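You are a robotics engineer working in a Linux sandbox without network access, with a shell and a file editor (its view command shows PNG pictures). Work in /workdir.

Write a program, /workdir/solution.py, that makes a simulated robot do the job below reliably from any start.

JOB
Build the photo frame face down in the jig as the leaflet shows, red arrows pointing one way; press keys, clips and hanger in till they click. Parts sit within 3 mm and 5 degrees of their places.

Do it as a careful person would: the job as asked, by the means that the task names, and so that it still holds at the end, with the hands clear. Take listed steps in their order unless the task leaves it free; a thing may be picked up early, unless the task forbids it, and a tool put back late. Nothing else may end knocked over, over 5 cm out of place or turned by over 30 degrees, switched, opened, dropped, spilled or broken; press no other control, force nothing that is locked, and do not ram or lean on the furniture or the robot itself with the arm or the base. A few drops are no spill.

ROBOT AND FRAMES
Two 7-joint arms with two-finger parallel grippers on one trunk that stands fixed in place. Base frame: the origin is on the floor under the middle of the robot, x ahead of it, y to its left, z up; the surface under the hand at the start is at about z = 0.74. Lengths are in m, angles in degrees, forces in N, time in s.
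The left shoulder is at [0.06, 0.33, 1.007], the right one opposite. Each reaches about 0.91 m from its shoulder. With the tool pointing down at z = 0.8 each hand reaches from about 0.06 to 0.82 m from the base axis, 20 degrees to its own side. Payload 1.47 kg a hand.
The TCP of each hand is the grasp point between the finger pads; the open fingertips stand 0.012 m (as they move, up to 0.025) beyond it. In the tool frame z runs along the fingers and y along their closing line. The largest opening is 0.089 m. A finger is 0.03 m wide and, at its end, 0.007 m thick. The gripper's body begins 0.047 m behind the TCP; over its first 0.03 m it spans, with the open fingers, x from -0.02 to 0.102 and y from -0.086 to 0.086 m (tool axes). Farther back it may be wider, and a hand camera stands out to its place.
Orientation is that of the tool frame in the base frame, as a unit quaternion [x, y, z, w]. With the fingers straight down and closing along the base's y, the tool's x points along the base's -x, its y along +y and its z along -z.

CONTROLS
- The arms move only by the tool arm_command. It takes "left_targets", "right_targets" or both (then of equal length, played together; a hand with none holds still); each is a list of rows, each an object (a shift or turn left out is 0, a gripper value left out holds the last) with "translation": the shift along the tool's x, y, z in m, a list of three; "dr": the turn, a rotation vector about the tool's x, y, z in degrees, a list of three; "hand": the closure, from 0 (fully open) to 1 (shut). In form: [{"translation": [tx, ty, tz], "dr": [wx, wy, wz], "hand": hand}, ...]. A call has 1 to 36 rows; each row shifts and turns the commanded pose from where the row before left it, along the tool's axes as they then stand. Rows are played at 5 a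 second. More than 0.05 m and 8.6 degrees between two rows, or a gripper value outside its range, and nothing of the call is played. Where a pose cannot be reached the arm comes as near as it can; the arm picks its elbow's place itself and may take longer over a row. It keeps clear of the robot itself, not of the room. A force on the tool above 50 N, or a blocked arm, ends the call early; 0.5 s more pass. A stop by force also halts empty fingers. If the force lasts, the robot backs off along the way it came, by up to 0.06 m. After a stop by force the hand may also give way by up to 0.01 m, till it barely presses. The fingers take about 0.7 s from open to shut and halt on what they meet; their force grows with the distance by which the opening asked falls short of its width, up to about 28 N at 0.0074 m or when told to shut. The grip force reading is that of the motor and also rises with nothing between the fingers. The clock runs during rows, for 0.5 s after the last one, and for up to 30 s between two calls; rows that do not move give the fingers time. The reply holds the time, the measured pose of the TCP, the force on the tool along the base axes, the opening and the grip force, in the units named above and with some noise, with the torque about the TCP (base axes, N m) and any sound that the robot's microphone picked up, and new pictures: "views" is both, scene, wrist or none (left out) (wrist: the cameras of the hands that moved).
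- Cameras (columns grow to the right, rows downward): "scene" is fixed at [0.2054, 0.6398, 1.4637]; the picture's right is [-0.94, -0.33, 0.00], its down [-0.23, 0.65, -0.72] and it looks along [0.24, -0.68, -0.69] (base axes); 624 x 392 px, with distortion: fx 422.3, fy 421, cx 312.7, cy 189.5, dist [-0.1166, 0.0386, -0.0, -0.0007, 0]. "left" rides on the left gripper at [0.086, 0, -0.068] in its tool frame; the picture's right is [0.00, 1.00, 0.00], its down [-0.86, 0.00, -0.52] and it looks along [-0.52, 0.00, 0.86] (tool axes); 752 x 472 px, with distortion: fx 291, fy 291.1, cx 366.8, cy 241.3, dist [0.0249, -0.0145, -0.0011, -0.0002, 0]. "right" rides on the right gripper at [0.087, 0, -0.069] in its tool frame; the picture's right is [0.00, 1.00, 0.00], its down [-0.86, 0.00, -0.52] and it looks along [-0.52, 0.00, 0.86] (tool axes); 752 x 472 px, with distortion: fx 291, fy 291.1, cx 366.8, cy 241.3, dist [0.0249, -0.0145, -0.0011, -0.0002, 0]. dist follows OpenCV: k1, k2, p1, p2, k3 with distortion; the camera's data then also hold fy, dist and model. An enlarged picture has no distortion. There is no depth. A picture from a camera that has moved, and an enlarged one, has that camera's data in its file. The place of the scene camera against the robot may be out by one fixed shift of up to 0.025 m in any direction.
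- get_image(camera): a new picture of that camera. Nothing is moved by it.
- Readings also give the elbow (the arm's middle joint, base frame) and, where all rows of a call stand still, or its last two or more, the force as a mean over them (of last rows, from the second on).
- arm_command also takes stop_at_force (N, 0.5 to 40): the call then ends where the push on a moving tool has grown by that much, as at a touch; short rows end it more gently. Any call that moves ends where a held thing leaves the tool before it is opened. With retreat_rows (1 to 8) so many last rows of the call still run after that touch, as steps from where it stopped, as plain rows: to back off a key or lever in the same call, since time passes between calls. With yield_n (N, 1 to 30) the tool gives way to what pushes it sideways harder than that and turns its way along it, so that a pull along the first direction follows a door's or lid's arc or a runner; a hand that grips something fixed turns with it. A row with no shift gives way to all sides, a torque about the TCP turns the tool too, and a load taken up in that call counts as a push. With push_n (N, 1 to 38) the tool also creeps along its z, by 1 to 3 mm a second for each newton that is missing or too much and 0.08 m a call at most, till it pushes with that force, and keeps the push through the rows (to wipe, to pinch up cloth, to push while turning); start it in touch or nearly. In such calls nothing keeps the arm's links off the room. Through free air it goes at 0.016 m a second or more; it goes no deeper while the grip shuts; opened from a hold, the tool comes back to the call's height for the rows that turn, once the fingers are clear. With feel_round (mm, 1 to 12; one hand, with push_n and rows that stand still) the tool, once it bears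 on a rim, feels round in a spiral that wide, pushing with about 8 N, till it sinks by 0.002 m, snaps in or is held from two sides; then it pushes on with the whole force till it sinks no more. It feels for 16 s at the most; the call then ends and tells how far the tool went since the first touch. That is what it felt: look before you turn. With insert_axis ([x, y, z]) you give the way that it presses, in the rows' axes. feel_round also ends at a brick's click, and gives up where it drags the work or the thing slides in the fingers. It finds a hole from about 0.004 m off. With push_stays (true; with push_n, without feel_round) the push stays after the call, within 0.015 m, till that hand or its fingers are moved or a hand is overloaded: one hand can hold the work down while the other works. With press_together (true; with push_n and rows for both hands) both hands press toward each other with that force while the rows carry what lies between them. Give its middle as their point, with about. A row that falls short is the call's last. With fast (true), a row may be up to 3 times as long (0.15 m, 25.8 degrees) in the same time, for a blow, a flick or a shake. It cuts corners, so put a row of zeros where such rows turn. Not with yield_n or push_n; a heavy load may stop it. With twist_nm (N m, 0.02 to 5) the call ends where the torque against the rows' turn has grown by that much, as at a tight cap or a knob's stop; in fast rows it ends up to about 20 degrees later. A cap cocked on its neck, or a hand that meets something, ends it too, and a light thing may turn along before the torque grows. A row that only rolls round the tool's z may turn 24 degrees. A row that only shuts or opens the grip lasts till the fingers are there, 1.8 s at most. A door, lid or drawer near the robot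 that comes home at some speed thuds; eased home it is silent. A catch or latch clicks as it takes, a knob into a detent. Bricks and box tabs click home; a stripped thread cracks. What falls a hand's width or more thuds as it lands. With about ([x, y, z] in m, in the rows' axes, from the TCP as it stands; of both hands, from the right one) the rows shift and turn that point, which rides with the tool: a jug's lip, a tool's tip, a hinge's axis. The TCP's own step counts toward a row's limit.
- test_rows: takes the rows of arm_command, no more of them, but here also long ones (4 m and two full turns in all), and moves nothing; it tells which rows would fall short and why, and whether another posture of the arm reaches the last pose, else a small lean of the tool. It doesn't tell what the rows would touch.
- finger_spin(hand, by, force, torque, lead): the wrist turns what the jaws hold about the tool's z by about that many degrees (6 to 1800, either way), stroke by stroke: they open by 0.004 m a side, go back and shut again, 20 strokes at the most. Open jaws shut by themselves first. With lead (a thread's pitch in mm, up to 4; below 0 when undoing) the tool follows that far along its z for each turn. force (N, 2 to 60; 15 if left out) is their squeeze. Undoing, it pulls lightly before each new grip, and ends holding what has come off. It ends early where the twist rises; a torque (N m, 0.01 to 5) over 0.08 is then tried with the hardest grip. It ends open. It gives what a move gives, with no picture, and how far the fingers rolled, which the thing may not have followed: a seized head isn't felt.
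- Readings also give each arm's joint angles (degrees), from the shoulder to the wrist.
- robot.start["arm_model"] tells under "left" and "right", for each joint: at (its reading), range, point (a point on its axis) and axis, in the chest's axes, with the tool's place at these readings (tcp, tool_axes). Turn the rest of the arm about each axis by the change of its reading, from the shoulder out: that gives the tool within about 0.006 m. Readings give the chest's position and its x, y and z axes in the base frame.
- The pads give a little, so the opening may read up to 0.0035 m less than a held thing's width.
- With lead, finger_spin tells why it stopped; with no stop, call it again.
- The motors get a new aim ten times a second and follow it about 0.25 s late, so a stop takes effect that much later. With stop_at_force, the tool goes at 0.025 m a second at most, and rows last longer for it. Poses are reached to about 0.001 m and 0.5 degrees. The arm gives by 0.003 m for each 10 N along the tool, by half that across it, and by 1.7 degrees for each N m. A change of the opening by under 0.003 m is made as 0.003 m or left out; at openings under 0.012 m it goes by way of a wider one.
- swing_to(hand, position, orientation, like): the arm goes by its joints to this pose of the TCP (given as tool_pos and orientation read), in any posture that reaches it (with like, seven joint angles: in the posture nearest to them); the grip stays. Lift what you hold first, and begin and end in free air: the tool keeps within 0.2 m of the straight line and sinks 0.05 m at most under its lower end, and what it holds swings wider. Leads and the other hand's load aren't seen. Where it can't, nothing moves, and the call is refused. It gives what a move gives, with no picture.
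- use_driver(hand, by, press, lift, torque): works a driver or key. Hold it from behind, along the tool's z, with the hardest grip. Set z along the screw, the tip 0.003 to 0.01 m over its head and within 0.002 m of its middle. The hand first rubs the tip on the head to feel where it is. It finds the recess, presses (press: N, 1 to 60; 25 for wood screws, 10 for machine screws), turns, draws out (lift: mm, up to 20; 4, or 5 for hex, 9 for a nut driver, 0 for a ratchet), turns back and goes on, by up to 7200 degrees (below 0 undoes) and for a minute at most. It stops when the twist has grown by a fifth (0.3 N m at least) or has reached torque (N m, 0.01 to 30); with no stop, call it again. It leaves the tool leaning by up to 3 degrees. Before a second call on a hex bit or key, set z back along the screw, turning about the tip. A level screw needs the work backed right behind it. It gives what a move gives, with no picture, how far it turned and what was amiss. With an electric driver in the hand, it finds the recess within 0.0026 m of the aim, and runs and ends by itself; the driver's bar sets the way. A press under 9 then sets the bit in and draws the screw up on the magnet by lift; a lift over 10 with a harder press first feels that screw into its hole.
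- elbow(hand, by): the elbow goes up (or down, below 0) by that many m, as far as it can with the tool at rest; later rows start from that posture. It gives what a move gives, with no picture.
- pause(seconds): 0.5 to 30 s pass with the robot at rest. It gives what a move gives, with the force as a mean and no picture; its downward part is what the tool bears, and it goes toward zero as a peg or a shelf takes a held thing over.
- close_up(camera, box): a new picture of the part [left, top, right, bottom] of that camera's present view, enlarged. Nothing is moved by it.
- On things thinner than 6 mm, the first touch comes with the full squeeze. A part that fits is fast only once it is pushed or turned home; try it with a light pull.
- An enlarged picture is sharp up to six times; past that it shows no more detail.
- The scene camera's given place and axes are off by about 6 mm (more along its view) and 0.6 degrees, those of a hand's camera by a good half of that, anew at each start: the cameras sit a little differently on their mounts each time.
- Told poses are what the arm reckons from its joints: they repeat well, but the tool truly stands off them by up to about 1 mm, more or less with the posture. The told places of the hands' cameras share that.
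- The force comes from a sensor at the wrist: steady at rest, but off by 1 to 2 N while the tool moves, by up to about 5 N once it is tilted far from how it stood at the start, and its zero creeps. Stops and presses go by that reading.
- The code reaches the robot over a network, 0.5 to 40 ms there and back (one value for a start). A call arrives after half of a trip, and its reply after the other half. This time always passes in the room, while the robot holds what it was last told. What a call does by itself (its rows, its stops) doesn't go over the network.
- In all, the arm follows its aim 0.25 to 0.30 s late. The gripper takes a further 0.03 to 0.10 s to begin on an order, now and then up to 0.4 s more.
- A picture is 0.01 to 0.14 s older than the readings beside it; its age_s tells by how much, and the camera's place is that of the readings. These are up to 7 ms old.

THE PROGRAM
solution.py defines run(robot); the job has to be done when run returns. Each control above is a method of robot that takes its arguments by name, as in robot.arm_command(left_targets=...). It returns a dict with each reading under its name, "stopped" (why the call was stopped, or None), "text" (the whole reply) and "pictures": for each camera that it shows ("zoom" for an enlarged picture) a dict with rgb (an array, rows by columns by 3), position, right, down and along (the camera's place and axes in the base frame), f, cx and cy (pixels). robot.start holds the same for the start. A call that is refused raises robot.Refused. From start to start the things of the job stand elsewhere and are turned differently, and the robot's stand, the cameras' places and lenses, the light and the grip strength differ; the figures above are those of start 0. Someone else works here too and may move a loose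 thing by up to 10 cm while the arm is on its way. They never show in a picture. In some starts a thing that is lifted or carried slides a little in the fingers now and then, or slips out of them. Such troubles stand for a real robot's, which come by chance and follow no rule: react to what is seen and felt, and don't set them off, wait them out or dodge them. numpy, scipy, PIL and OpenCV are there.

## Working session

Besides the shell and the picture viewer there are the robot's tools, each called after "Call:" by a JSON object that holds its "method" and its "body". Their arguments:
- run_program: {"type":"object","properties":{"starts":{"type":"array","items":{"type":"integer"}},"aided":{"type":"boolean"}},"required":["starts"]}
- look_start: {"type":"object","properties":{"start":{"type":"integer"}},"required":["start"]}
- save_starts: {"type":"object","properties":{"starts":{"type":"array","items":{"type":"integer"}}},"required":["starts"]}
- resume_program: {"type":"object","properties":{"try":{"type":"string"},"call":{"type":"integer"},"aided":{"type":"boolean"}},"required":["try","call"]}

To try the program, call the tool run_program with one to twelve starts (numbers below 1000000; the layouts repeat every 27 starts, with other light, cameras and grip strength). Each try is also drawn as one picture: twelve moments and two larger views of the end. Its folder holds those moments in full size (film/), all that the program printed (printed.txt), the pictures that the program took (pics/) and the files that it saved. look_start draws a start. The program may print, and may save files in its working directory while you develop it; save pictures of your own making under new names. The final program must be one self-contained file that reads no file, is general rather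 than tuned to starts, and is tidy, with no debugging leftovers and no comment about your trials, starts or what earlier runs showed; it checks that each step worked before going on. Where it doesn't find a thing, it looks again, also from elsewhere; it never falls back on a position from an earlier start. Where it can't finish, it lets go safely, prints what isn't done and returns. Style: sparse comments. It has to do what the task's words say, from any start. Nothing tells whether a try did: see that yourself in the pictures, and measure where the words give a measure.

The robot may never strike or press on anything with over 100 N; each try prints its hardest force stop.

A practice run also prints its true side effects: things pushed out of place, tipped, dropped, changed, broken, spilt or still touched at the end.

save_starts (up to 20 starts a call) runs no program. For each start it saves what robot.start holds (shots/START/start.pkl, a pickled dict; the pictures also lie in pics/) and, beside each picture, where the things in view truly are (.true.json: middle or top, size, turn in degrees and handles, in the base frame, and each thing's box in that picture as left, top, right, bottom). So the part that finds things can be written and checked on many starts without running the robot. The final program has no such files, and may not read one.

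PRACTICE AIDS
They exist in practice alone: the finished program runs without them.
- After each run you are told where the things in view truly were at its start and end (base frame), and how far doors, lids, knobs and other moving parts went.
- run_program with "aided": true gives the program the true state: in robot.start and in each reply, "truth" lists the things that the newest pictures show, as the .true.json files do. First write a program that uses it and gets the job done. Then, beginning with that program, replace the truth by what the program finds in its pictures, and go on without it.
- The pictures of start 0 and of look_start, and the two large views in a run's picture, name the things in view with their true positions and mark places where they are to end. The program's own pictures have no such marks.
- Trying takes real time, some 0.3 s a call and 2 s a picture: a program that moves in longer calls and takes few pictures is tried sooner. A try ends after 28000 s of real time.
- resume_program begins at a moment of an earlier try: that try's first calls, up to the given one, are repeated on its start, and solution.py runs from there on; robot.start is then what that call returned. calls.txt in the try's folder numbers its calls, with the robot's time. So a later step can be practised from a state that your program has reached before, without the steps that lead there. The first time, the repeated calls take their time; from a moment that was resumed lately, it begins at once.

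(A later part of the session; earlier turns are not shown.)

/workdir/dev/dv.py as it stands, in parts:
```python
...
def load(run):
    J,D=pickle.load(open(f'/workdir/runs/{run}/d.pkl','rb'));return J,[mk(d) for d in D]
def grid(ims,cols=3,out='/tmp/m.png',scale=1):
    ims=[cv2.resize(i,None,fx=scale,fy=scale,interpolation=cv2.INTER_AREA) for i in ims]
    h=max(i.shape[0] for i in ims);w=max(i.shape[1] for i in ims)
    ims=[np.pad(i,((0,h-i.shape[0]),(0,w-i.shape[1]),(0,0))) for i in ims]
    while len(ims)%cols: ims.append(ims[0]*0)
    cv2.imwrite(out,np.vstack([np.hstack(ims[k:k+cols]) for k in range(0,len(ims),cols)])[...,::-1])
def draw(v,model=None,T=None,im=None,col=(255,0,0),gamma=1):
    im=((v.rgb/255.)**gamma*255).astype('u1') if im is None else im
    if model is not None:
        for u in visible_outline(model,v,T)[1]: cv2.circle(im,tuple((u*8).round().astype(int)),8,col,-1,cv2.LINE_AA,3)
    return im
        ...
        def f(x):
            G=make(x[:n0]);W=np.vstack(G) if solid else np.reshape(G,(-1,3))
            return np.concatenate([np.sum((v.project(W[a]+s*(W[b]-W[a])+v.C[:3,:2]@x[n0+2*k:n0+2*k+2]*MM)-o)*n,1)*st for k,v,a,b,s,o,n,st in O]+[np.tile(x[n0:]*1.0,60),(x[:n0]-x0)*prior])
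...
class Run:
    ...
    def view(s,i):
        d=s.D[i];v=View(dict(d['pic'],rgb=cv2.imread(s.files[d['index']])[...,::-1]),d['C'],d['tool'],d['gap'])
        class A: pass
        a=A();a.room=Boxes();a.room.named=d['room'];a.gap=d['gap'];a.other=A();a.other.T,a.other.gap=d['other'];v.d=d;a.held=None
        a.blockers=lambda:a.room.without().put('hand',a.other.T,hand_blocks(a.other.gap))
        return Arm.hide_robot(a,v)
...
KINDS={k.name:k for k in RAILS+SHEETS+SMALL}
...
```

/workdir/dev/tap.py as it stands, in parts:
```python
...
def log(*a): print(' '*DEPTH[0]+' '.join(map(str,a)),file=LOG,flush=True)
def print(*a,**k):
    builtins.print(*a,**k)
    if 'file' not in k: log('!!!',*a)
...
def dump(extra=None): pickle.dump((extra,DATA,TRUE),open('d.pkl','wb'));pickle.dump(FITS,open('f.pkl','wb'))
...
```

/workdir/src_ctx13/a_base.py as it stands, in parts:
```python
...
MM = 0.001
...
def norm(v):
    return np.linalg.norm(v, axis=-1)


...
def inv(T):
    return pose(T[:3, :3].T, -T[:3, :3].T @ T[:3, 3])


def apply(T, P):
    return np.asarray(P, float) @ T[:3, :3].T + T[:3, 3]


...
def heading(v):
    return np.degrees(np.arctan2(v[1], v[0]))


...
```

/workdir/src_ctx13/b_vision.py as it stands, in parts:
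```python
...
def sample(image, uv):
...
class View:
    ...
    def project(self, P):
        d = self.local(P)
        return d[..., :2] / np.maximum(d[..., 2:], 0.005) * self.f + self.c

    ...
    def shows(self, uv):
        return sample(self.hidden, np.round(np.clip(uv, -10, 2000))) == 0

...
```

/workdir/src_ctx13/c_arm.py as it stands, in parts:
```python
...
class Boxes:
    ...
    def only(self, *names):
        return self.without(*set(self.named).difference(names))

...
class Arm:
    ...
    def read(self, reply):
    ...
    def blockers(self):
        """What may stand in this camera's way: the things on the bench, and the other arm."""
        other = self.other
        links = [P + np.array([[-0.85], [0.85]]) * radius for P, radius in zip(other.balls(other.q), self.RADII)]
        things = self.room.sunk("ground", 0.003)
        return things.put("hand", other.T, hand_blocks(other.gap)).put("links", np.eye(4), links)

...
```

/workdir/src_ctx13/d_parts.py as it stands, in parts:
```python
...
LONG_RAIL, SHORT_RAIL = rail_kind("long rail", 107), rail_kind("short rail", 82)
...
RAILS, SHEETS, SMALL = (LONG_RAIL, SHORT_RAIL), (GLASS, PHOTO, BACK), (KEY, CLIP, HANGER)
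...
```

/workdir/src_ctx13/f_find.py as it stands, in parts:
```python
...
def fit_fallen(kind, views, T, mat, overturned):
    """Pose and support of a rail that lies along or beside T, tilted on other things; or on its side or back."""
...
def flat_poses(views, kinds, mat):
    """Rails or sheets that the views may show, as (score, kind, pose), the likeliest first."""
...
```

```bash
cd /workdir && cat > dev/t2.py <<'E'
from dv import *
import time
r=Run('049_start291')
J=r.extra
ims=[]
for pair in ((63,64),(65,66),(68,69)):
    views=[r.view(i) for i in pair]
    for v in views: v.blockers=v.blockers.only('own','hand','links')
    t=time.time();leads=flat_poses(views[:1],(LONG_RAIL,),J[2,3]);print('leads',time.time()-t)
    for sc,_,lead in leads:
        m=apply(inv(J),apply(lead,LONG_RAIL.middle))/MM
        print('lead',round(sc,2),m,round(heading(lead[:,0])))
        if m[1]<400: continue
        for floor in (J[2,3],J[2,3]-0.0085):
            for ov in (False,True):
                t=time.time();T,s=fit_fallen(LONG_RAIL,views,lead,floor,ov)
                print('   ',round(floor,4),ov,round(s,3),apply(T,LONG_RAIL.middle)*1000,T[2,:3],round(time.time()-t,1))
                if ov and floor<J[2,3] and len(ims)<6 and s>.8: ims+=[draw(v,LONG_RAIL.solid,T) for v in views]
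grid(ims,cols=2,scale=1)
E
cd dev && python3 t2.py
```

```text
leads 0.5984852313995361
lead 0.78 [ 34.97 308.78   9.02] 0
lead 0.69 [ -6.67 448.47   3.52] 0
    0.7487 False 0.853 [497.6  415.08 778.87] [ 0.02 -0.59  0.81] 3.3
    0.7487 True 0.875 [494.12 421.39 752.42] [-0.02  0.13 -0.99] 2.8
    0.7402 False 0.896 [493.79 420.15 750.05] [-0.   -0.1   0.99] 3.2
    0.7402 True 0.943 [493.96 421.37 748.04] [ 0.    0.03 -1.  ] 2.8
lead 0.57 [ 30.74 471.66  16.05] -175
    0.7487 False 0.714 [512.04 413.   777.79] [-0.09 -0.71  0.7 ] 3.0
    0.7487 True 0.738 [507.21 417.73 767.68] [-0.02  0.3  -0.95] 2.6
    0.7402 False 0.724 [490.49 438.13 757.7 ] [0.09 0.76 0.64] 2.9
    0.7402 True 0.767 [493.67 417.12 754.78] [ 0.04 -0.12 -0.99] 2.5
lead 0.49 [-93.68 448.94   8.81] -178
    0.7487 False 0.714 [444.62 397.98 799.46] [-0.05 -0.68  0.73] 4.4
    0.7487 True 0.713 [442.54 418.27 760.84] [-0.01 -0.38 -0.93] 3.8
    0.7402 False 0.71 [441.16 417.34 769.5 ] [ 0.04 -0.68  0.73] 4.6
    0.7402 True 0.638 [439.99 419.66 764.18] [-0.06  0.29 -0.96] 3.9
lead 0.38 [-60.14 468.74   8.43] 170
    0.7487 False 0.712 [467.27 410.76 784.38] [ 0.19 -0.58  0.79] 4.1
    0.7487 True 0.579 [470.27 413.11 773.71] [ 0.21  0.33 -0.92] 3.6
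    0.7402 False 0.687 [469.77 415.46 778.49] [ 0.21 -0.57  0.79] 3.9
    0.7402 True 0.654 [468.73 421.01 775.66] [-0.2  -0.95 -0.25] 3.6
leads 0.6677138805389404
lead 0.78 [ 35.57 309.14   9.68] 0
lead 0.77 [ 35.86 236.88   9.36] 1
lead 0.69 [ -7.72 448.06   0.73] -1
    0.7487 False 0.849 [493.78 427.07 762.38] [0.03 0.53 0.85] 3.4
    0.7487 True 0.809 [486.25 417.95 765.59] [-0.02  0.31 -0.95] 3.0
    0.7402 False 0.874 [492.41 426.47 753.64] [0.03 0.45 0.89] 3.5
    0.7402 True 0.859 [493.74 421.33 747.95] [-0.    0.03 -1.  ] 3.1
lead 0.5 [-38.35 467.26   7.48] 170
    0.7487 False 0.69 [482.5  416.81 783.94] [ 0.25 -0.59  0.77] 3.9
    0.7487 True 0.599 [493.16 417.53 785.12] [-0.14 -0.99 -0.03] 3.3
    0.7402 False 0.681 [486.65 422.9  764.82] [0.15 0.48 0.86] 3.7
    0.7402 True 0.587 [482.51 423.93 762.41] [-0.02 -0.32 -0.95] 3.4
lead 0.46 [ 17.34 506.31   6.85] -179
    0.7487 False 0.76 [492.73 434.43 765.76] [-0.03 -0.66  0.75] 3.3
    0.7487 True 0.67 [496.51 432.09 798.6 ] [ 0.03 -0.08 -1.  ] 3.0
    0.7402 False 0.869 [485.63 442.49 751.81] [-0.03  0.73  0.68] 3.1
    0.7402 True 0.821 [512.37 438.33 743.83] [ 0.   -0.12 -0.99] 2.8
leads 0.5776937007904053
lead 0.78 [ 35.31 309.24   9.56] 0
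lead 0.65 [-10.48 448.76  11.34] -3
    0.7487 False 0.772 [501.24 416.57 780.5 ] [ 0.03 -0.6   0.8 ] 4.3
    0.7487 True 0.863 [492.48 421.19 756.68] [-0.02  0.07 -1.  ] 3.7
    0.7402 False 0.868 [498.55 417.14 769.06] [ 0.02 -0.5   0.87] 4.1
    0.7402 True 0.932 [494.24 421.17 747.65] [-0.   -0.03 -1.  ] 3.6
lead 0.58 [ 83.19 454.96  10.52] 179
    0.7487 False 0.66 [541.88 416.48 770.28] [ 0.02 -0.5   0.86] 3.2
    0.7487 True 0.687 [542.4  420.24 756.49] [ 0.01  0.08 -1.  ] 2.8
    0.7402 False 0.745 [544.77 442.9  750.27] [-0.02  0.7   0.71] 3.2
    0.7402 True 0.695 [543.7  420.34 755.84] [ 0.    0.05 -1.  ] 2.8
lead 0.45 [ 34.05 504.89   9.47] 180
    0.7487 False 0.879 [524.46 435.65 763.14] [ 0.03 -0.8   0.6 ] 3.6
    0.7487 True 0.719 [501.57 434.8  761.24] [ 0.03  0.39 -0.92] 3.4
    0.7402 False 0.856 [493.82 439.74 757.2 ] [-0.03  0.8   0.59] 3.5
    0.7402 True 0.612 [508.2  434.14 758.88] [ 0.03  0.26 -0.96] 3.2
lead 0.39 [-36.94 468.66   7.82] 170
    0.7487 False 0.573 [496.53 408.75 786.64] [ 0.17 -0.55  0.82] 4.6
    0.7487 True 0.511 [481.74 424.8  758.1 ] [ 0.01 -0.05 -1.  ] 3.9
    0.7402 False 0.65 [484.87 421.26 766.85] [0.21 0.51 0.83] 4.5
    0.7402 True 0.529 [488.05 427.98 750.38] [-0.   -0.03 -1.  ] 3.9
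```

View /tmp/m.png

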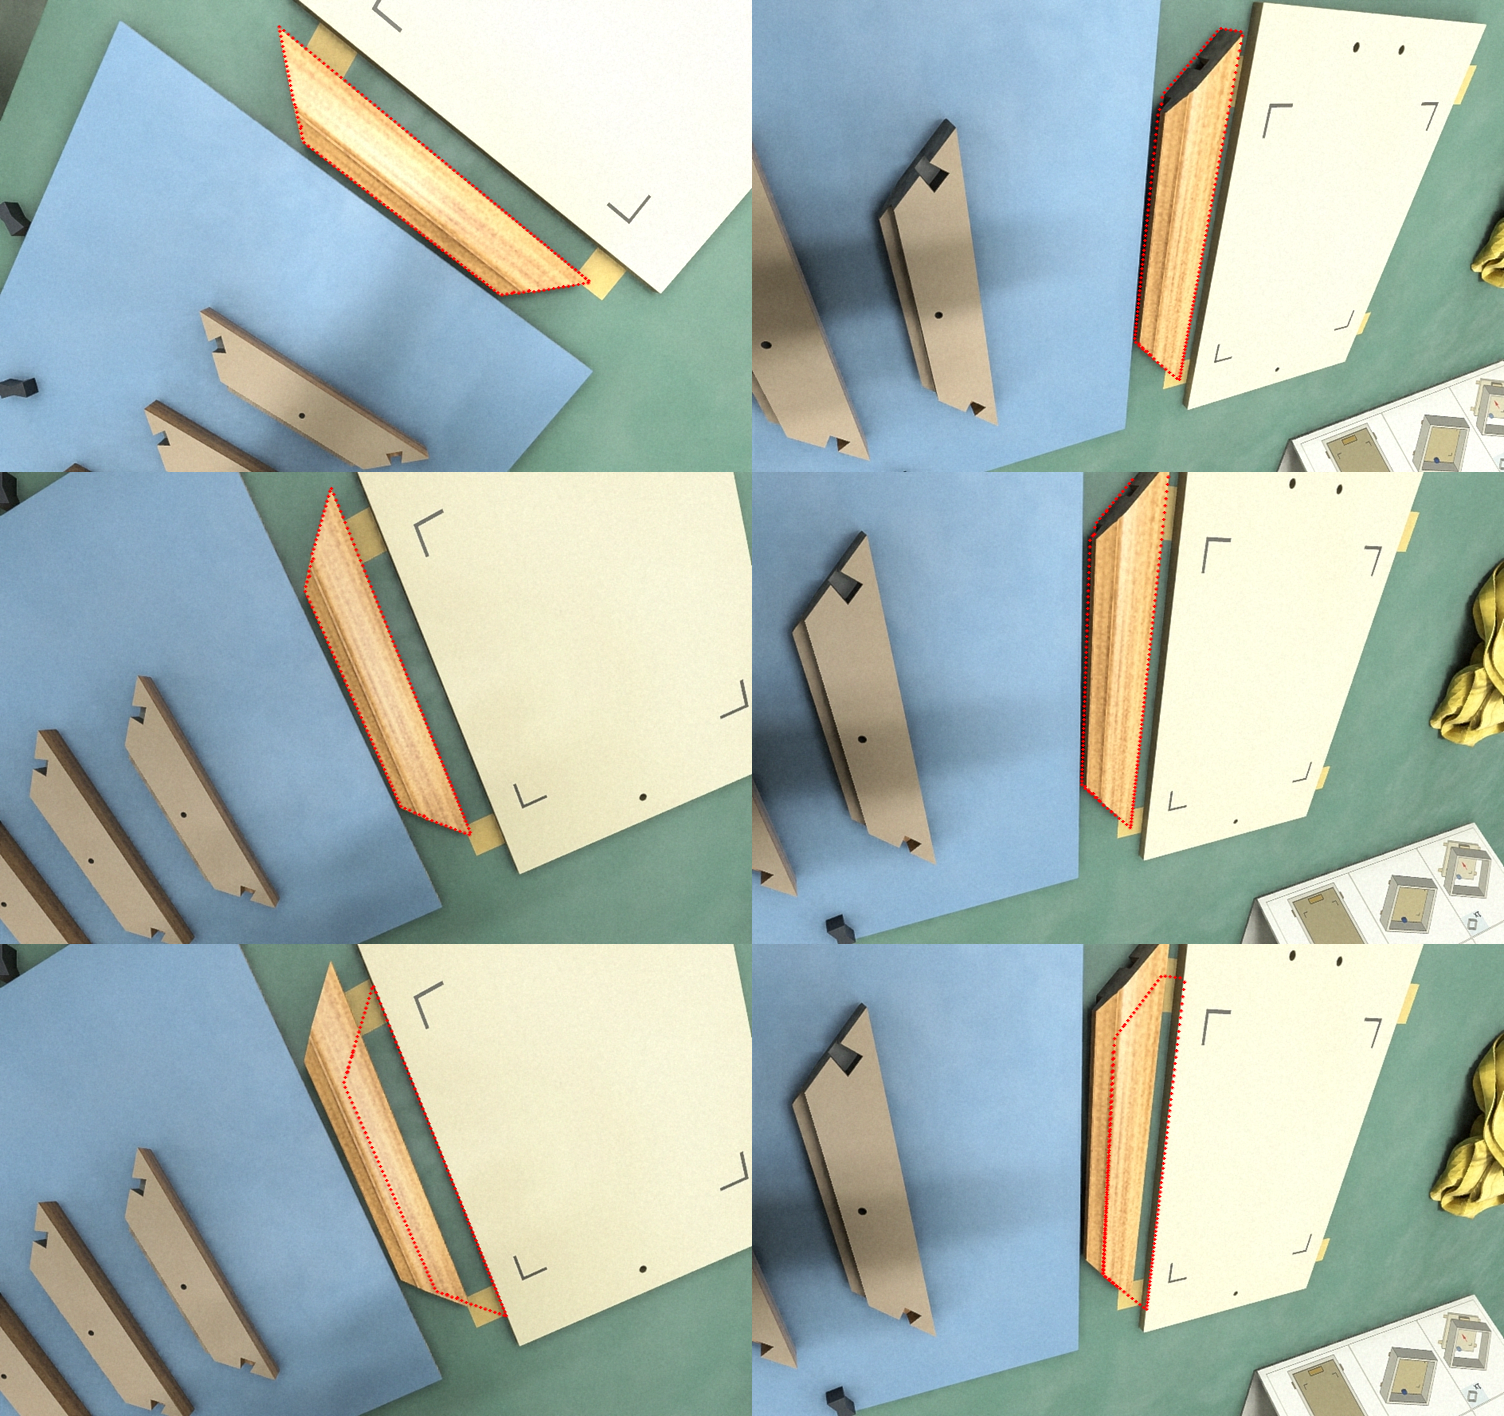

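```bash
cd /workdir && nproc && cat dev/tap.py | head -120; grep -n "inspect_flat" runs/049_start290/log.txt | head; sed -n 1,60p runs/049_start290/log.txt | cut -c1-160 | tail -22
```

```text
2
import pickle,time,traceback,builtins
np.set_printoptions(precision=2,suppress=True,linewidth=200)
LOG=open('log.txt','w');DATA=[];TRUE={};FITS=[];B=[None];CAP=[3800];DEPTH=[0];T0=time.time()
def log(*a): print(' '*DEPTH[0]+' '.join(map(str,a)),file=LOG,flush=True)
def print(*a,**k):
    builtins.print(*a,**k)
    if 'file' not in k: log('!!!',*a)
NAMES={'key':'bow tie key','clip':'back clip','hanger':'toothed brass hanger','long rail':'long frame rail','short rail':'short frame rail','glass':'small glass pane','photo':'mounted photo','back':'photo back'}
class Tap:
    n=0;pics=0;t=0;push=None
    def __init__(s,r): s.r=r
    def __getattr__(s,k):
        f=getattr(s.r,k)
        if k in('start','Refused'): return f
        def g(**a):
            if Tap.t>CAP[0]: raise RuntimeError('practice time cap')
            o=f(**a);Tap.n+=1;Tap.t=o.get('time',Tap.t)
            if k in('get_image','close_up'): Tap.pics+=1;TRUE[Tap.pics-1]=o.get('truth')
            t=[l for l in o['text'].split('\n') if not any(l.startswith(k) for k in('left_','right_','chest','time','left joints','right joints','stops so far'))]
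            h='left' if 'left_targets' in a or a.get('hand')=='left' else 'right'
            if Tap.push is not None: Tap.push.append(o[h+'_wrist_force'])
            x={q:a[q] for q in('stop_at_force','push_n','feel_round') if q in a}
            if k=='swing_to' or (x or t) and k=='arm_command' or k=='pause' and any('heard' in l for l in t):
                log('#',Tap.n,h[0],k if k!='arm_command' else '',list(x.values()),np.array(o[h+'_tool_pos'])*1000,o[h+'_wrist_force'],o[h+'_finger_gap'],'|'.join(t).split('; the commanded')[0][:230])
            return o
        return g
_vo=Arm.view_of
def view_of(self,pic):
    v=_vo(self,pic);v.index=Tap.pics-1;v.arm=self.name;v.call=Tap.n
    DATA.append(dict(index=v.index,arm=self.name,call=Tap.n,C=v.C,tool=v.tool,reading=self.T,told=camera_pose(pic),gap=self.gap,other=(self.other.T,self.other.gap),room={str(k):b for k,b in self.room.named.items()},pic={k:pic.get(k) for k in('f','fy','cx','cy','dist') if pic.get(k) is not None}))
    return v
Arm.view_of=view_of
def rel(P): return (apply(inv(B[0].J),P)*1000).round() if B[0] and B[0].J is not None else P
def terr(kind,T):
    l=[t for t in TRUE.get(Tap.pics-1) or [] if t['name']==NAMES[kind.name]]
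    if not l: return ''
    t=min(l,key=lambda t:norm(apply(T,kind.middle)-t['centre']))
    return f"err {((apply(T,kind.middle)-t['centre'])*1000).round(1)} tilt {np.degrees(np.arccos(np.clip(T[2,2],-1,1))):.0f}/{t['tilt']} yaw {heading(T[:,0]):.0f}/{t['yaw']}"
def show(x):
    if isinstance(x,(Arm,Kind)): return x.name
    if isinstance(x,Part): return f"<{x.kind.name} {rel(x.centre)} up {x.T[2,:3]} {terr(x.kind,x.T)}>"
    if isinstance(x,Grasp): return f"<G {x.arm.name} w{x.width*1000:.1f} {x.worth:.2f} z{x.G[:3,2]} in{inv(x.G)[:3,3]*1000}>"
    if isinstance(x,Pinch): return f"<pinch {x.inward} {x.pitch} {x.flip} {x.edge*1000}>"
    if isinstance(x,View): return f"v{x.index}"
    if isinstance(x,np.ndarray): return str(rel(x)) if x.shape==(3,) else f"T{(x[:3,3]*1000).round()}" if x.shape==(4,4) else ''
    if isinstance(x,dict): return str(len(x))
    if isinstance(x,(list,tuple)): return '['+' '.join(map(show,x))+']'
    return f'{x:.4g}' if isinstance(x,float) else str(x)
def trace(cls,*names):
    for name in names:
        def w(self,*a,_f=getattr(cls,name),_n=name,**k):
            log(f'> {_n} #{Tap.n}',*map(show,a));DEPTH[0]+=1;t=time.process_time()
            try: r=_f(self,*a,**k)
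            finally: DEPTH[0]-=1
            if r is not None or time.process_time()-t>3: log(f'< {_n}',show(r),f'{time.process_time()-t:.1f}s')
            return r
        setattr(cls,name,w)
_refit=refit
def refit(model,views,T,sigma,P,frame=None,*a,**k):
    S,sc=_refit(model,views,T,sigma,P,frame,*a,**k);kind=next((k for k in RAILS+SHEETS+SMALL if k.model is model or getattr(model,"pieces",0) is k.solid.pieces or isinstance(model,Solid) and np.array_equal(model.points,k.solid.points)),None);F=np.eye(3) if frame is None else frame[:3,:3]
    FITS.append((kind.name if kind else model.segments,[v.index for v in views],[{str(k):b for k,b in v.blockers.named.items()} for v in views],T,S,sc))
    if len(FITS)<2 or FITS[-2][1]!=FITS[-1][1] or sc>.6: log(f'fit{len(FITS)-1}',kind.name if kind else 'marks',show(views),f'{sc:.2f}',(apply(S@inv(T),P)-P)@F*1000,np.degrees(logm(S@inv(T)))@F,terr(kind,S) if kind else '')
    return S,sc
trace(Builder,*[n for n in 'locate inspect_small inspect_flat inspect_fallen gather pick hand_over set_down direct_grasp handover_grasps put_rail put_small press_key draw_key plan_pinch take_sheet put_sheet lay_down seat_sheet sweep_rail misplaced'.split() if hasattr(Builder,n)])
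trace(Arm,'calibrate')
_wg=Arm.wiggle
def wiggle(self,*a):
    p=self.T[:3,3];_wg(self,*a);log('wiggle',(self.T[:3,3]-p)*1000,self.force)
Arm.wiggle=wiggle
_ph=Arm.push_home
def push_home(self,*a):
    Tap.push=[];p=self.T[:3,3];r=_ph(self,*a);l=max(Tap.push,key=lambda f:f[2],default=None);Tap.push=None;log('push',r,l,(self.T[:3,3]-p)*1000,self.force);return r
Arm.push_home=push_home
_shut=Builder.shut_on
def shut_on(self,arm,*a):
    try: _shut(self,arm,*a)
    finally: log('shut',arm.gap,arm.force)
Builder.shut_on=shut_on
_peck=Builder.peck
def peck(self,arm,T,entry):
    self.PT=T;self.PL=[]
    try: r=_peck(self,arm,T,entry)
    finally: log('pecks',arm.held.name,arm.name,len(self.PL),*self.PL)
    return r
Builder.peck=peck
_dab=Builder.dab
def dab(self,arm,*a):
    r=_dab(self,arm,*a);self.PL.append(((arm.T-self.PT)[:3,3]*1000).round(1));return r
Builder.dab=dab
_fh=Builder.feel_heights
def feel_heights(self,*a,**k):
    r=_fh(self,*a,**k);log('heights',self.active.name,r*1000,'lean %.0f'%np.degrees(np.arccos(min(1,-self.active.T[2,2]))));return r
Builder.feel_heights=feel_heights
_init=Builder.__init__
def init(self,r): _init(self,r);B[0]=self
Builder.__init__=init
def dump(extra=None): pickle.dump((extra,DATA,TRUE),open('d.pkl','wb'));pickle.dump(FITS,open('f.pkl','wb'))
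_run=run
def run(robot):
    for n in('left','right'):
        if n not in robot.start['pictures']: robot.start['pictures'][n]=Tap(robot).get_image(camera=n)['pictures'][n]
    try: _run(Tap(robot))
    except Exception: log(traceback.format_exc());builtins.print(traceback.format_exc()[-500:])
    finally: dump(B[0].J);print(f'calls {Tap.n} pics {Tap.pics} t {Tap.t:.0f} cpu {time.process_time():.0f} real {time.time()-T0:.0f}')
11: > inspect_flat #35 [ 10. 311.  10.] [long rail short rail]
12: > inspect_flat #42 [ 10. 166.  10.] [long rail short rail]
13: > inspect_flat #54 [ 78. 398.  10.] [long rail short rail]
16:> inspect_flat #61 [  85. -215.   26.] [glass] T[ 481. -247.  774.]
18:> inspect_flat #68 [ -45. -215.   26.] [photo] T[ 349. -247.  774.]
20:> inspect_flat #74 [  25. -370.   27.] [back] T[ 419. -402.  774.]
 # 146 l  [12] [405.3 136.2 796.4] [0.0, -0.4, -0.6] 0.0299 
> put_rail #147 left T[  0. -64.  10.]
 fit1 marks [v39 v40] 0.93 [-0.13  0.5   0.22] [ 0.01 -0.02  0.16] 
 fit2 marks [v39 v40] 0.94 [-1.39  0.57  0.14] [ 0.   -0.    0.22] 
 fit3 marks [v39 v40] 0.94 [-0.69 -0.8   0.16] [ 0.   -0.01  0.2 ] 
 fit4 marks [v39 v40] 0.92 [ 0.57 -0.86  0.23] [ 0.   -0.02  0.15] 
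 fit5 marks [v39 v40] 0.92 [1.21 0.45 0.28] [ 0.01 -0.03  0.12] 
 fit6 marks [v39 v40] 0.93 [-0.5   0.43  1.47] [0.01 0.02 0.25] 
 fit7 marks [v39 v40] 0.94 [-1.66  0.52  1.34] [0.01 0.03 0.32] 
 fit8 long rail [v41] 0.87 [-0.25 -0.11  0.43] [-0.34 -0.22 -0.18] 
 # 160 l  [5] [ 395.4 -100.6  810.9] [-0.1, -0.3, -0.7] 0.0299 
 # 161 l  [5] [395.8 -99.  808.6] [-0.4, -0.1, -0.2] 0.0299 
 # 162 l  [5] [396.1 -98.8 806.4] [-0.6, 0.3, 0.2] 0.0299 stopped in row 6 (left hand): the force on the tool changed by as much as was asked
 wiggle [ 0.2 -0.3 -3. ] [-0.8  0.4 -0.4]
 # 164 l  [6] [395.2 -97.6 796.4] [0.1, 0.5, 1.4] 0.0299 stopped in row 11 (left hand): the force on the tool changed by as much as was asked
< put_rail True 0.3s
> gather #167 long rail 1 [ -0. 270.   5.]
> direct_grasp #167 <long rail [ 78. 398.  10.] up [-0.01 -0.02  1.  ] > T[ 0. 64. 10.] [<<run_path>.Grip object at 0x7f390a98a120> <<run_path>.Grip object at 0
< direct_grasp <G left w30.0 1.81 z[ 0.  0. -1.] in[ 0.   -3.   38.67]> 0.0s
> pick #167 <long rail [ 78. 398.  10.] up [-0.01 -0.02  1.  ] > <G left w30.0 1.81 z[ 0.  0. -1.] in[ 0.   -3.   38.67]>
 fit9 long rail [v42 v43] 0.99 [-0.11 -1.23  0.22] [-0.23  0.04 -0.02] 
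 # 179 l  [3.5] [475.9 361.  788. ] [-0.4, 0.4, 0.3] 0.0361 
```

```bash
cd /workdir && cat > dev/s1.py <<'E'
from dv import *
import re,sys
out=[]
names=sorted(f.split('/')[-1] for f in glob.glob('/workdir/runs/04[689]_*'))
for name in names[int(sys.argv[1])::2]:
    try: r=Run(name)
    except Exception as e: print(name,e);continue
    calls=[int(m) for m in re.findall(r'> inspect_flat #(\d+) .*long rail',open(r.dir+'/log.txt').read())]
    for c in calls[:4] if '291' not in name else calls[:40]:
        k=[i for i,d in enumerate(r.D) if d['call']>c][:2]
        views=[r.view(i) for i in k]
        for sc,kind,T in flat_poses(views,RAILS,r.extra[2,3]):
            if sc>0.8: out.append((name,k,kind.name,T,sc))
    print(name,len(out),flush=True)
pickle.dump(out,open(f'/tmp/s1_{sys.argv[1]}.pkl','wb'))
E
cd dev && (OMP_NUM_THREADS=1 python3 s1.py 0 >/tmp/s1_0.txt 2>&1 & OMP_NUM_THREADS=1 python3 s1.py 1 > /tmp/s1_1.txt 2>&1; wait); tail -n 2 /tmp/s1_*.txt
```

```text
==> /tmp/s1_0.txt <==
049_start290 155
049_start292 162

==> /tmp/s1_1.txt <==
049_start291 181
049_start293 187
```

```bash
cd /workdir && cat > dev/s2.py <<'E'
from dv import *
rows=pickle.load(open('/tmp/s1_0.pkl','rb'))+pickle.load(open('/tmp/s1_1.pkl','rb'))
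R={}
def measure(kind,views,T):
    res=[]
    for view in views:
        for s in (1,-1):
            h=kind.size[0]/2
            P=apply(T,[[s*(h-0.018),0.006,0.02],[s*(h-0.031),0.006,0.02]])
            uv=view.project(P)
            if view.shows(uv).all():
                c=np.log(sample(view.smooth,uv)+20)
                res.append((norm(c[0]-c[1]),(c[1]-c[0]).mean()))
    return np.array(res).reshape(-1,2)
out=[]
for name,k,kn,T,sc in rows:
    if name not in R: R={name:Run(name)}
    r=R[name];views=[r.view(i) for i in k]
    m=measure(KINDS[kn],views,T)
    out.append((name,k,kn,T,sc,m))
pickle.dump(out,open('/tmp/s2.pkl','wb'))
out.sort(key=lambda o:np.median(o[5][:,0]) if len(o[5]) else 0)
for name,k,kn,T,sc,m in out[:60]: print(name,k,kn,round(sc,2),(T[:3,3]*1000).round(),round(T[2,2],2),m[:,0],m[:,1])
print(len(out))
E
cd dev && python3 s2.py
```

```text
048_start274 [12, 13] short rail 0.8 [525. 427. 752.] 1.0 [0.59 0.   0.01] [ 0.31  0.   -0.  ]
049_start291 [188, 189] short rail 0.81 [523. 426. 750.] 0.86 [0.01 0.01 0.14 0.02] [-0.    0.01  0.07 -0.01]
049_start291 [68, 69] short rail 0.82 [511. 412. 751.] 0.99 [0.14 0.01 0.02 0.01] [ 0.08 -0.    0.01 -0.01]
049_start291 [71, 72] short rail 0.81 [509. 412. 751.] 0.99 [0.09 0.03 0.   0.01] [ 0.05  0.01  0.   -0.  ]
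049_start291 [152, 153] short rail 0.81 [516. 417. 743.] 0.99 [0.01 0.1  0.04 0.02] [ 0.    0.06 -0.02  0.  ]
049_start291 [120, 121] short rail 0.8 [510. 411. 751.] 0.99 [0.05 0.02 0.04 0.02] [ 0.02  0.01 -0.02 -0.01]
049_start291 [181, 182] long rail 0.86 [501. 413. 741.] 0.99 [0.04 0.01 0.02 0.08] [-0.02 -0.   -0.01 -0.04]
049_start291 [175, 176] short rail 0.8 [526. 422. 735.] 0.96 [0.08 0.02 0.05 0.02] [ 0.04 -0.01  0.02 -0.01]
049_start291 [179, 180] short rail 0.88 [525. 408. 750.] 0.89 [0.05 0.01 0.02 0.12] [-0.03 -0.01  0.01  0.06]
049_start291 [179, 180] long rail 0.9 [501. 408. 749.] 0.89 [0.06 0.02 0.01 0.07] [-0.03  0.01 -0.01  0.04]
049_start291 [159, 160] long rail 0.88 [497. 410. 748.] 0.89 [0.13 0.04 0.03 0.05] [-0.07 -0.02  0.01  0.03]
049_start291 [188, 189] long rail 0.85 [522. 435. 734.] 0.91 [0.1  0.04 0.05 0.03] [-0.06  0.03 -0.02 -0.01]
049_start291 [152, 153] long rail 0.89 [493. 419. 741.] 0.99 [0.1  0.08 0.01 0.01] [-0.05 -0.04  0.   -0.01]
049_start291 [177, 178] long rail 0.84 [500. 408. 750.] 0.89 [0.02 0.1 ] [-0.01  0.05]
049_start291 [161, 162] long rail 0.88 [496. 410. 749.] 0.89 [0.11 0.05 0.01 0.08] [-0.06 -0.02 -0.    0.04]
049_start291 [116, 117] long rail 0.81 [493. 419. 740.] 0.99 [0.09 0.04 0.02 0.12] [-0.05 -0.02  0.01 -0.06]
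049_start291 [159, 160] short rail 0.87 [521. 410. 748.] 0.89 [0.12 0.01 0.04 0.15] [-0.07 -0.    0.02  0.08]
049_start291 [68, 69] long rail 0.81 [486. 412. 750.] 0.99 [0.15 0.01] [0.08 0.01]
049_start291 [168, 169] short rail 0.87 [522. 410. 750.] 0.89 [0.13 0.02 0.04 0.13] [-0.08 -0.01  0.02  0.07]
049_start291 [188, 189] short rail 0.81 [472. 435. 735.] 0.91 [0.15 0.06 0.06 0.11] [ 0.08 -0.03  0.03 -0.  ]
049_start291 [177, 178] short rail 0.8 [476. 413. 742.] 0.99 [0.11 0.09 0.07 0.09] [ 0.06 -0.05  0.04 -0.05]
049_start291 [118, 119] short rail 0.8 [510. 420. 758.] 1.0 [0.03 0.05 0.37 0.16] [ 0.02 -0.03 -0.18  0.08]
049_start291 [144, 145] short rail 0.82 [ 529. -453.  758.] 0.85 [0.02 0.37 0.06 0.15] [-0.01 -0.21 -0.03 -0.09]
049_start291 [161, 162] short rail 0.87 [519. 410. 750.] 0.89 [0.12 0.2  0.04 0.13] [-0.07 -0.11  0.02  0.07]
046_start246 [15, 16] short rail 0.82 [613. 391. 749.] 1.0 [0.23 0.02 1.83 0.01] [0.13 0.01 1.05 0.  ]
046_start263 [12, 13] short rail 0.81 [451. 360. 749.] 1.0 [0.26 0.01 2.29 0.01] [ 0.15 -0.    1.31  0.  ]
046_start249 [10, 11] short rail 0.8 [418. 280. 749.] 1.0 [0.42 0.01 1.96 0.02] [ 0.12 -0.01  1.12 -0.01]
048_start273 [13, 14] short rail 0.82 [662. 391. 750.] 1.0 [0.03 0.81 0.01 0.42] [ 0.02  0.46 -0.01  0.13]
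049_start287 [10, 11] short rail 0.82 [482. 376. 749.] 1.0 [0.01 1.3  0.02 0.44] [-0.01  0.75 -0.01  0.1 ]
049_start284 [12, 13] short rail 0.82 [518.  99. 750.] 1.0 [0.04 0.72 0.01 0.43] [ 0.02  0.41 -0.01  0.11]
049_start283 [10, 11] short rail 0.81 [680. 182. 750.] 1.0 [0.44 0.04 2.21 0.02] [ 0.25  0.02  1.27 -0.01]
049_start290 [15, 16] short rail 0.84 [452. 358. 750.] 1.0 [0.48 0.01 2.01 0.01] [0.28 0.   1.14 0.  ]
046_start260 [10, 11] short rail 0.81 [482. 376. 749.] 1.0 [0.02 1.17 0.01 0.47] [-0.01  0.67 -0.01  0.13]
048_start273 [10, 11] short rail 0.81 [630. 132. 749.] 1.0 [0.51 0.01 1.79 0.01] [ 0.28  0.01  1.03 -0.  ]
049_start291 [73, 74] long rail 0.8 [485. 412. 750.] 0.99 [0.27 0.84 0.01] [ 0.15  0.44 -0.  ]
046_start245 [12, 13] short rail 0.82 [427. 345. 750.] 1.0 [0.03 1.   0.02 0.51] [-0.01  0.57 -0.01  0.19]
048_start272 [12, 13] short rail 0.84 [428. 345. 750.] 1.0 [0.01 0.95 0.05 0.51] [ 0.    0.54 -0.03  0.18]
049_start288 [12, 13] short rail 0.82 [455. 404. 749.] 1.0 [0.54 0.03 0.82 0.  ] [ 0.31  0.02  0.47 -0.  ]
046_start269 [13, 14] short rail 0.84 [532. 358. 747.] 0.98 [0.01 1.9  0.01 0.59] [ 0.    1.09 -0.    0.31]
046_start267 [17, 18] short rail 0.83 [610. 272. 751.] 1.0 [0.05 0.98 0.04 0.57] [ 0.03  0.56 -0.02  0.29]
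049_start283 [13, 14] short rail 0.82 [680. 399. 749.] 1.0 [0.6  0.02 2.35 0.01] [ 0.34  0.01  1.35 -0.01]
046_start255 [15, 16] short rail 0.83 [554. 373. 750.] 1.0 [0.63 0.01 2.08 0.  ] [0.35 0.   1.19 0.  ]
049_start288 [10, 11] short rail 0.82 [530. 134. 750.] 1.0 [0.61 0.05 1.76 0.  ] [ 0.34  0.03  1.02 -0.  ]
049_start282 [15, 16] short rail 0.83 [555. 375. 748.] 1.0 [0.66 0.02 2.21 0.  ] [ 0.37  0.01  1.26 -0.  ]
048_start275 [17, 18] short rail 0.83 [631. 450. 749.] 1.0 [0.67 0.04 2.39 0.02] [ 0.38  0.02  1.37 -0.01]
048_start276 [12, 13] short rail 0.82 [469. 276. 749.] 1.0 [0.28 0.87 0.01 0.43] [0.16 0.49 0.   0.07]
046_start250 [10, 11] short rail 0.81 [631. 188. 750.] 1.0 [0.71 0.01 2.33 0.01] [ 0.41 -0.    1.34  0.  ]
049_start286 [10, 11] short rail 0.82 [631. 133. 748.] 1.0 [0.71 0.02 2.27 0.03] [ 0.4   0.01  1.31 -0.02]
046_start246 [10, 11] short rail 0.82 [629. 132. 749.] 1.0 [0.73 0.   2.24 0.01] [0.41 0.   1.29 0.01]
046_start243 [10, 11] short rail 0.82 [581.  83. 751.] 1.0 [0.72 0.01 2.14 0.03] [ 0.41  0.01  1.23 -0.02]
049_start282 [10, 11] short rail 0.82 [531. 134. 749.] 1.0 [0.75 0.01 2.19 0.01] [ 0.42 -0.    1.26 -0.  ]
049_start292 [13, 14] short rail 0.81 [704. 398. 749.] 1.0 [0.73 0.03 2.33 0.01] [ 0.42  0.02  1.33 -0.  ]
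049_start291 [10, 11] short rail 0.82 [530. 134. 749.] 1.0 [0.73 0.04 2.31 0.02] [ 0.41  0.02  1.33 -0.01]
048_start279 [10, 11] short rail 0.82 [629.  82. 749.] 1.0 [0.75 0.03 1.68 0.01] [ 0.41  0.02  0.97 -0.01]
048_start270 [10, 11] short rail 0.82 [580.  82. 750.] 1.0 [0.75 0.04 2.16 0.  ] [ 0.42  0.02  1.24 -0.  ]
049_start293 [14, 15] short rail 0.81 [244. -11. 741.] 1.0 [0.02 1.05 0.02 0.79] [ 0.01  0.6  -0.01  0.43]
046_start245 [12, 13] long rail 0.99 [412. 365. 748.] 1.0 [0.3  0.91 0.24 0.51] [ 0.17  0.52 -0.14  0.19]
046_start255 [10, 11] short rail 0.82 [530. 133. 748.] 1.0 [0.8  0.03 2.23 0.01] [ 0.45  0.01  1.28 -0.01]
046_start256 [15, 16] short rail 0.82 [681. 401. 748.] 1.0 [0.81 0.03 2.13 0.01] [ 0.46  0.02  1.22 -0.01]
048_start281 [10, 11] short rail 0.82 [530. 134. 749.] 1.0 [0.8  0.03 2.23 0.01] [ 0.46  0.02  1.28 -0.  ]
349
```

```bash
cd /workdir && cat > dev/s3.py <<'E'
from dv import *
out=pickle.load(open('/tmp/s2.pkl','rb'))
good=[o for o in out if o[4]>=0.88]
def f(m):
    return min(m[0::2,0].max(),m[1::2,0].max()) if len(m)==4 else np.median(m[:,0])
good.sort(key=lambda o:f(o[5]))
for name,k,kn,T,sc,m in good[:22]: print(name,k,kn,round(sc,2),(T[:3,3]*1000).round(),round(T[2,2],2),m[:,0])
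print(len(good), np.percentile([o[4] for o in good],[5,25,50]))
E
cd dev && python3 s3.py; grep -n "inspect_fallen\|fit_fallen\|slots_shown" ../src/*.py; ls ../runs | grep -E "^0(39|4[0-7])"
```

```text
049_start291 [179, 180] short rail 0.88 [525. 408. 750.] 0.89 [0.05 0.01 0.02 0.12]
049_start291 [179, 180] long rail 0.9 [501. 408. 749.] 0.89 [0.06 0.02 0.01 0.07]
049_start291 [152, 153] long rail 0.89 [493. 419. 741.] 0.99 [0.1  0.08 0.01 0.01]
046_start245 [12, 13] long rail 0.99 [412. 365. 748.] 1.0 [0.3  0.91 0.24 0.51]
046_start255 [15, 16] short rail 1.0 [505. 277. 749.] 1.0 [0.38 0.45 1.87]
048_start272 [12, 13] long rail 0.99 [412. 364. 749.] 1.0 [0.45 0.94 0.28 0.52]
046_start249 [10, 11] long rail 0.97 [443. 277. 748.] 1.0 [0.42 0.49 1.89 0.42]
049_start282 [15, 16] short rail 1.0 [505. 278. 749.] 1.0 [0.51 0.52 1.89]
048_start270 [12, 13] long rail 0.89 [555.  83. 749.] 1.0 [0.58 0.47]
049_start293 [10, 11] short rail 0.99 [455. 155. 749.] 1.0 [0.53 0.5  0.68]
048_start275 [12, 13] long rail 1.0 [606. 233. 750.] 1.0 [0.46 1.43 0.54 1.59]
048_start276 [12, 13] short rail 1.0 [455. 104. 748.] 1.0 [0.55 0.61 0.54]
049_start287 [10, 11] long rail 0.99 [458. 384. 748.] 1.0 [0.56 1.3  0.45 0.44]
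049_start291 [12, 13] long rail 0.89 [506. 133. 750.] 1.0 [0.54 0.61]
046_start255 [12, 13] long rail 0.89 [506. 132. 749.] 1.0 [0.58 0.59]
046_start260 [10, 11] long rail 0.99 [458. 384. 748.] 1.0 [0.59 1.17 0.47 0.47]
046_start263 [12, 13] long rail 0.98 [475. 365. 749.] 1.0 [0.19 0.59 2.3  0.56]
048_start281 [12, 13] long rail 0.89 [506. 133. 749.] 1.0 [0.54 0.66]
049_start290 [15, 16] short rail 1.0 [405. 279. 749.] 1.0 [0.62 0.56 2.02]
049_start285 [13, 14] long rail 1.0 [436. 140. 749.] 1.0 [0.63 0.65 0.61 1.12]
049_start282 [12, 13] long rail 0.89 [505. 134. 750.] 1.0 [0.6  0.68]
048_start275 [17, 18] short rail 1.0 [605. 305. 750.] 1.0 [0.56 0.64 1.66]
228 [0.9  0.99 1.  ]
../src/f_find.py:98:def slots_shown(kind, views, T):
../src/f_find.py:105:def fit_fallen(kind, views, T, mat, overturned):
../src/f_find.py:125:        score *= in_full_view(model, views[0], S) * (slots_shown(kind, views, S) if S[2, 1] < -0.9 else 1)
../src/g_bench.py:282:    def inspect_fallen(self, P, kind, again=True):
../src/g_bench.py:287:                fits = [fit_fallen(kind, views, lead, self.J[2, 3], overturned) for overturned in (False, True)]
../src/g_bench.py:293:            self.inspect_fallen(apply(T, kind.middle), kind, False)
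../src/g_bench.py:316:                                self.inspect_fallen(P, kind)
../src/i_build.py:476:            self.inspect_fallen(near, kind)
039_start216
040_start218
041_start218
042_start216
042_start218
042_start231
044_start2
044_start216
044_start6
045_start19
045_start2
045_start24
046_start243
046_start245
046_start246
046_start249
046_start250
046_start255
046_start256
046_start260
046_start263
046_start266
046_start267
046_start269
047_start266
```

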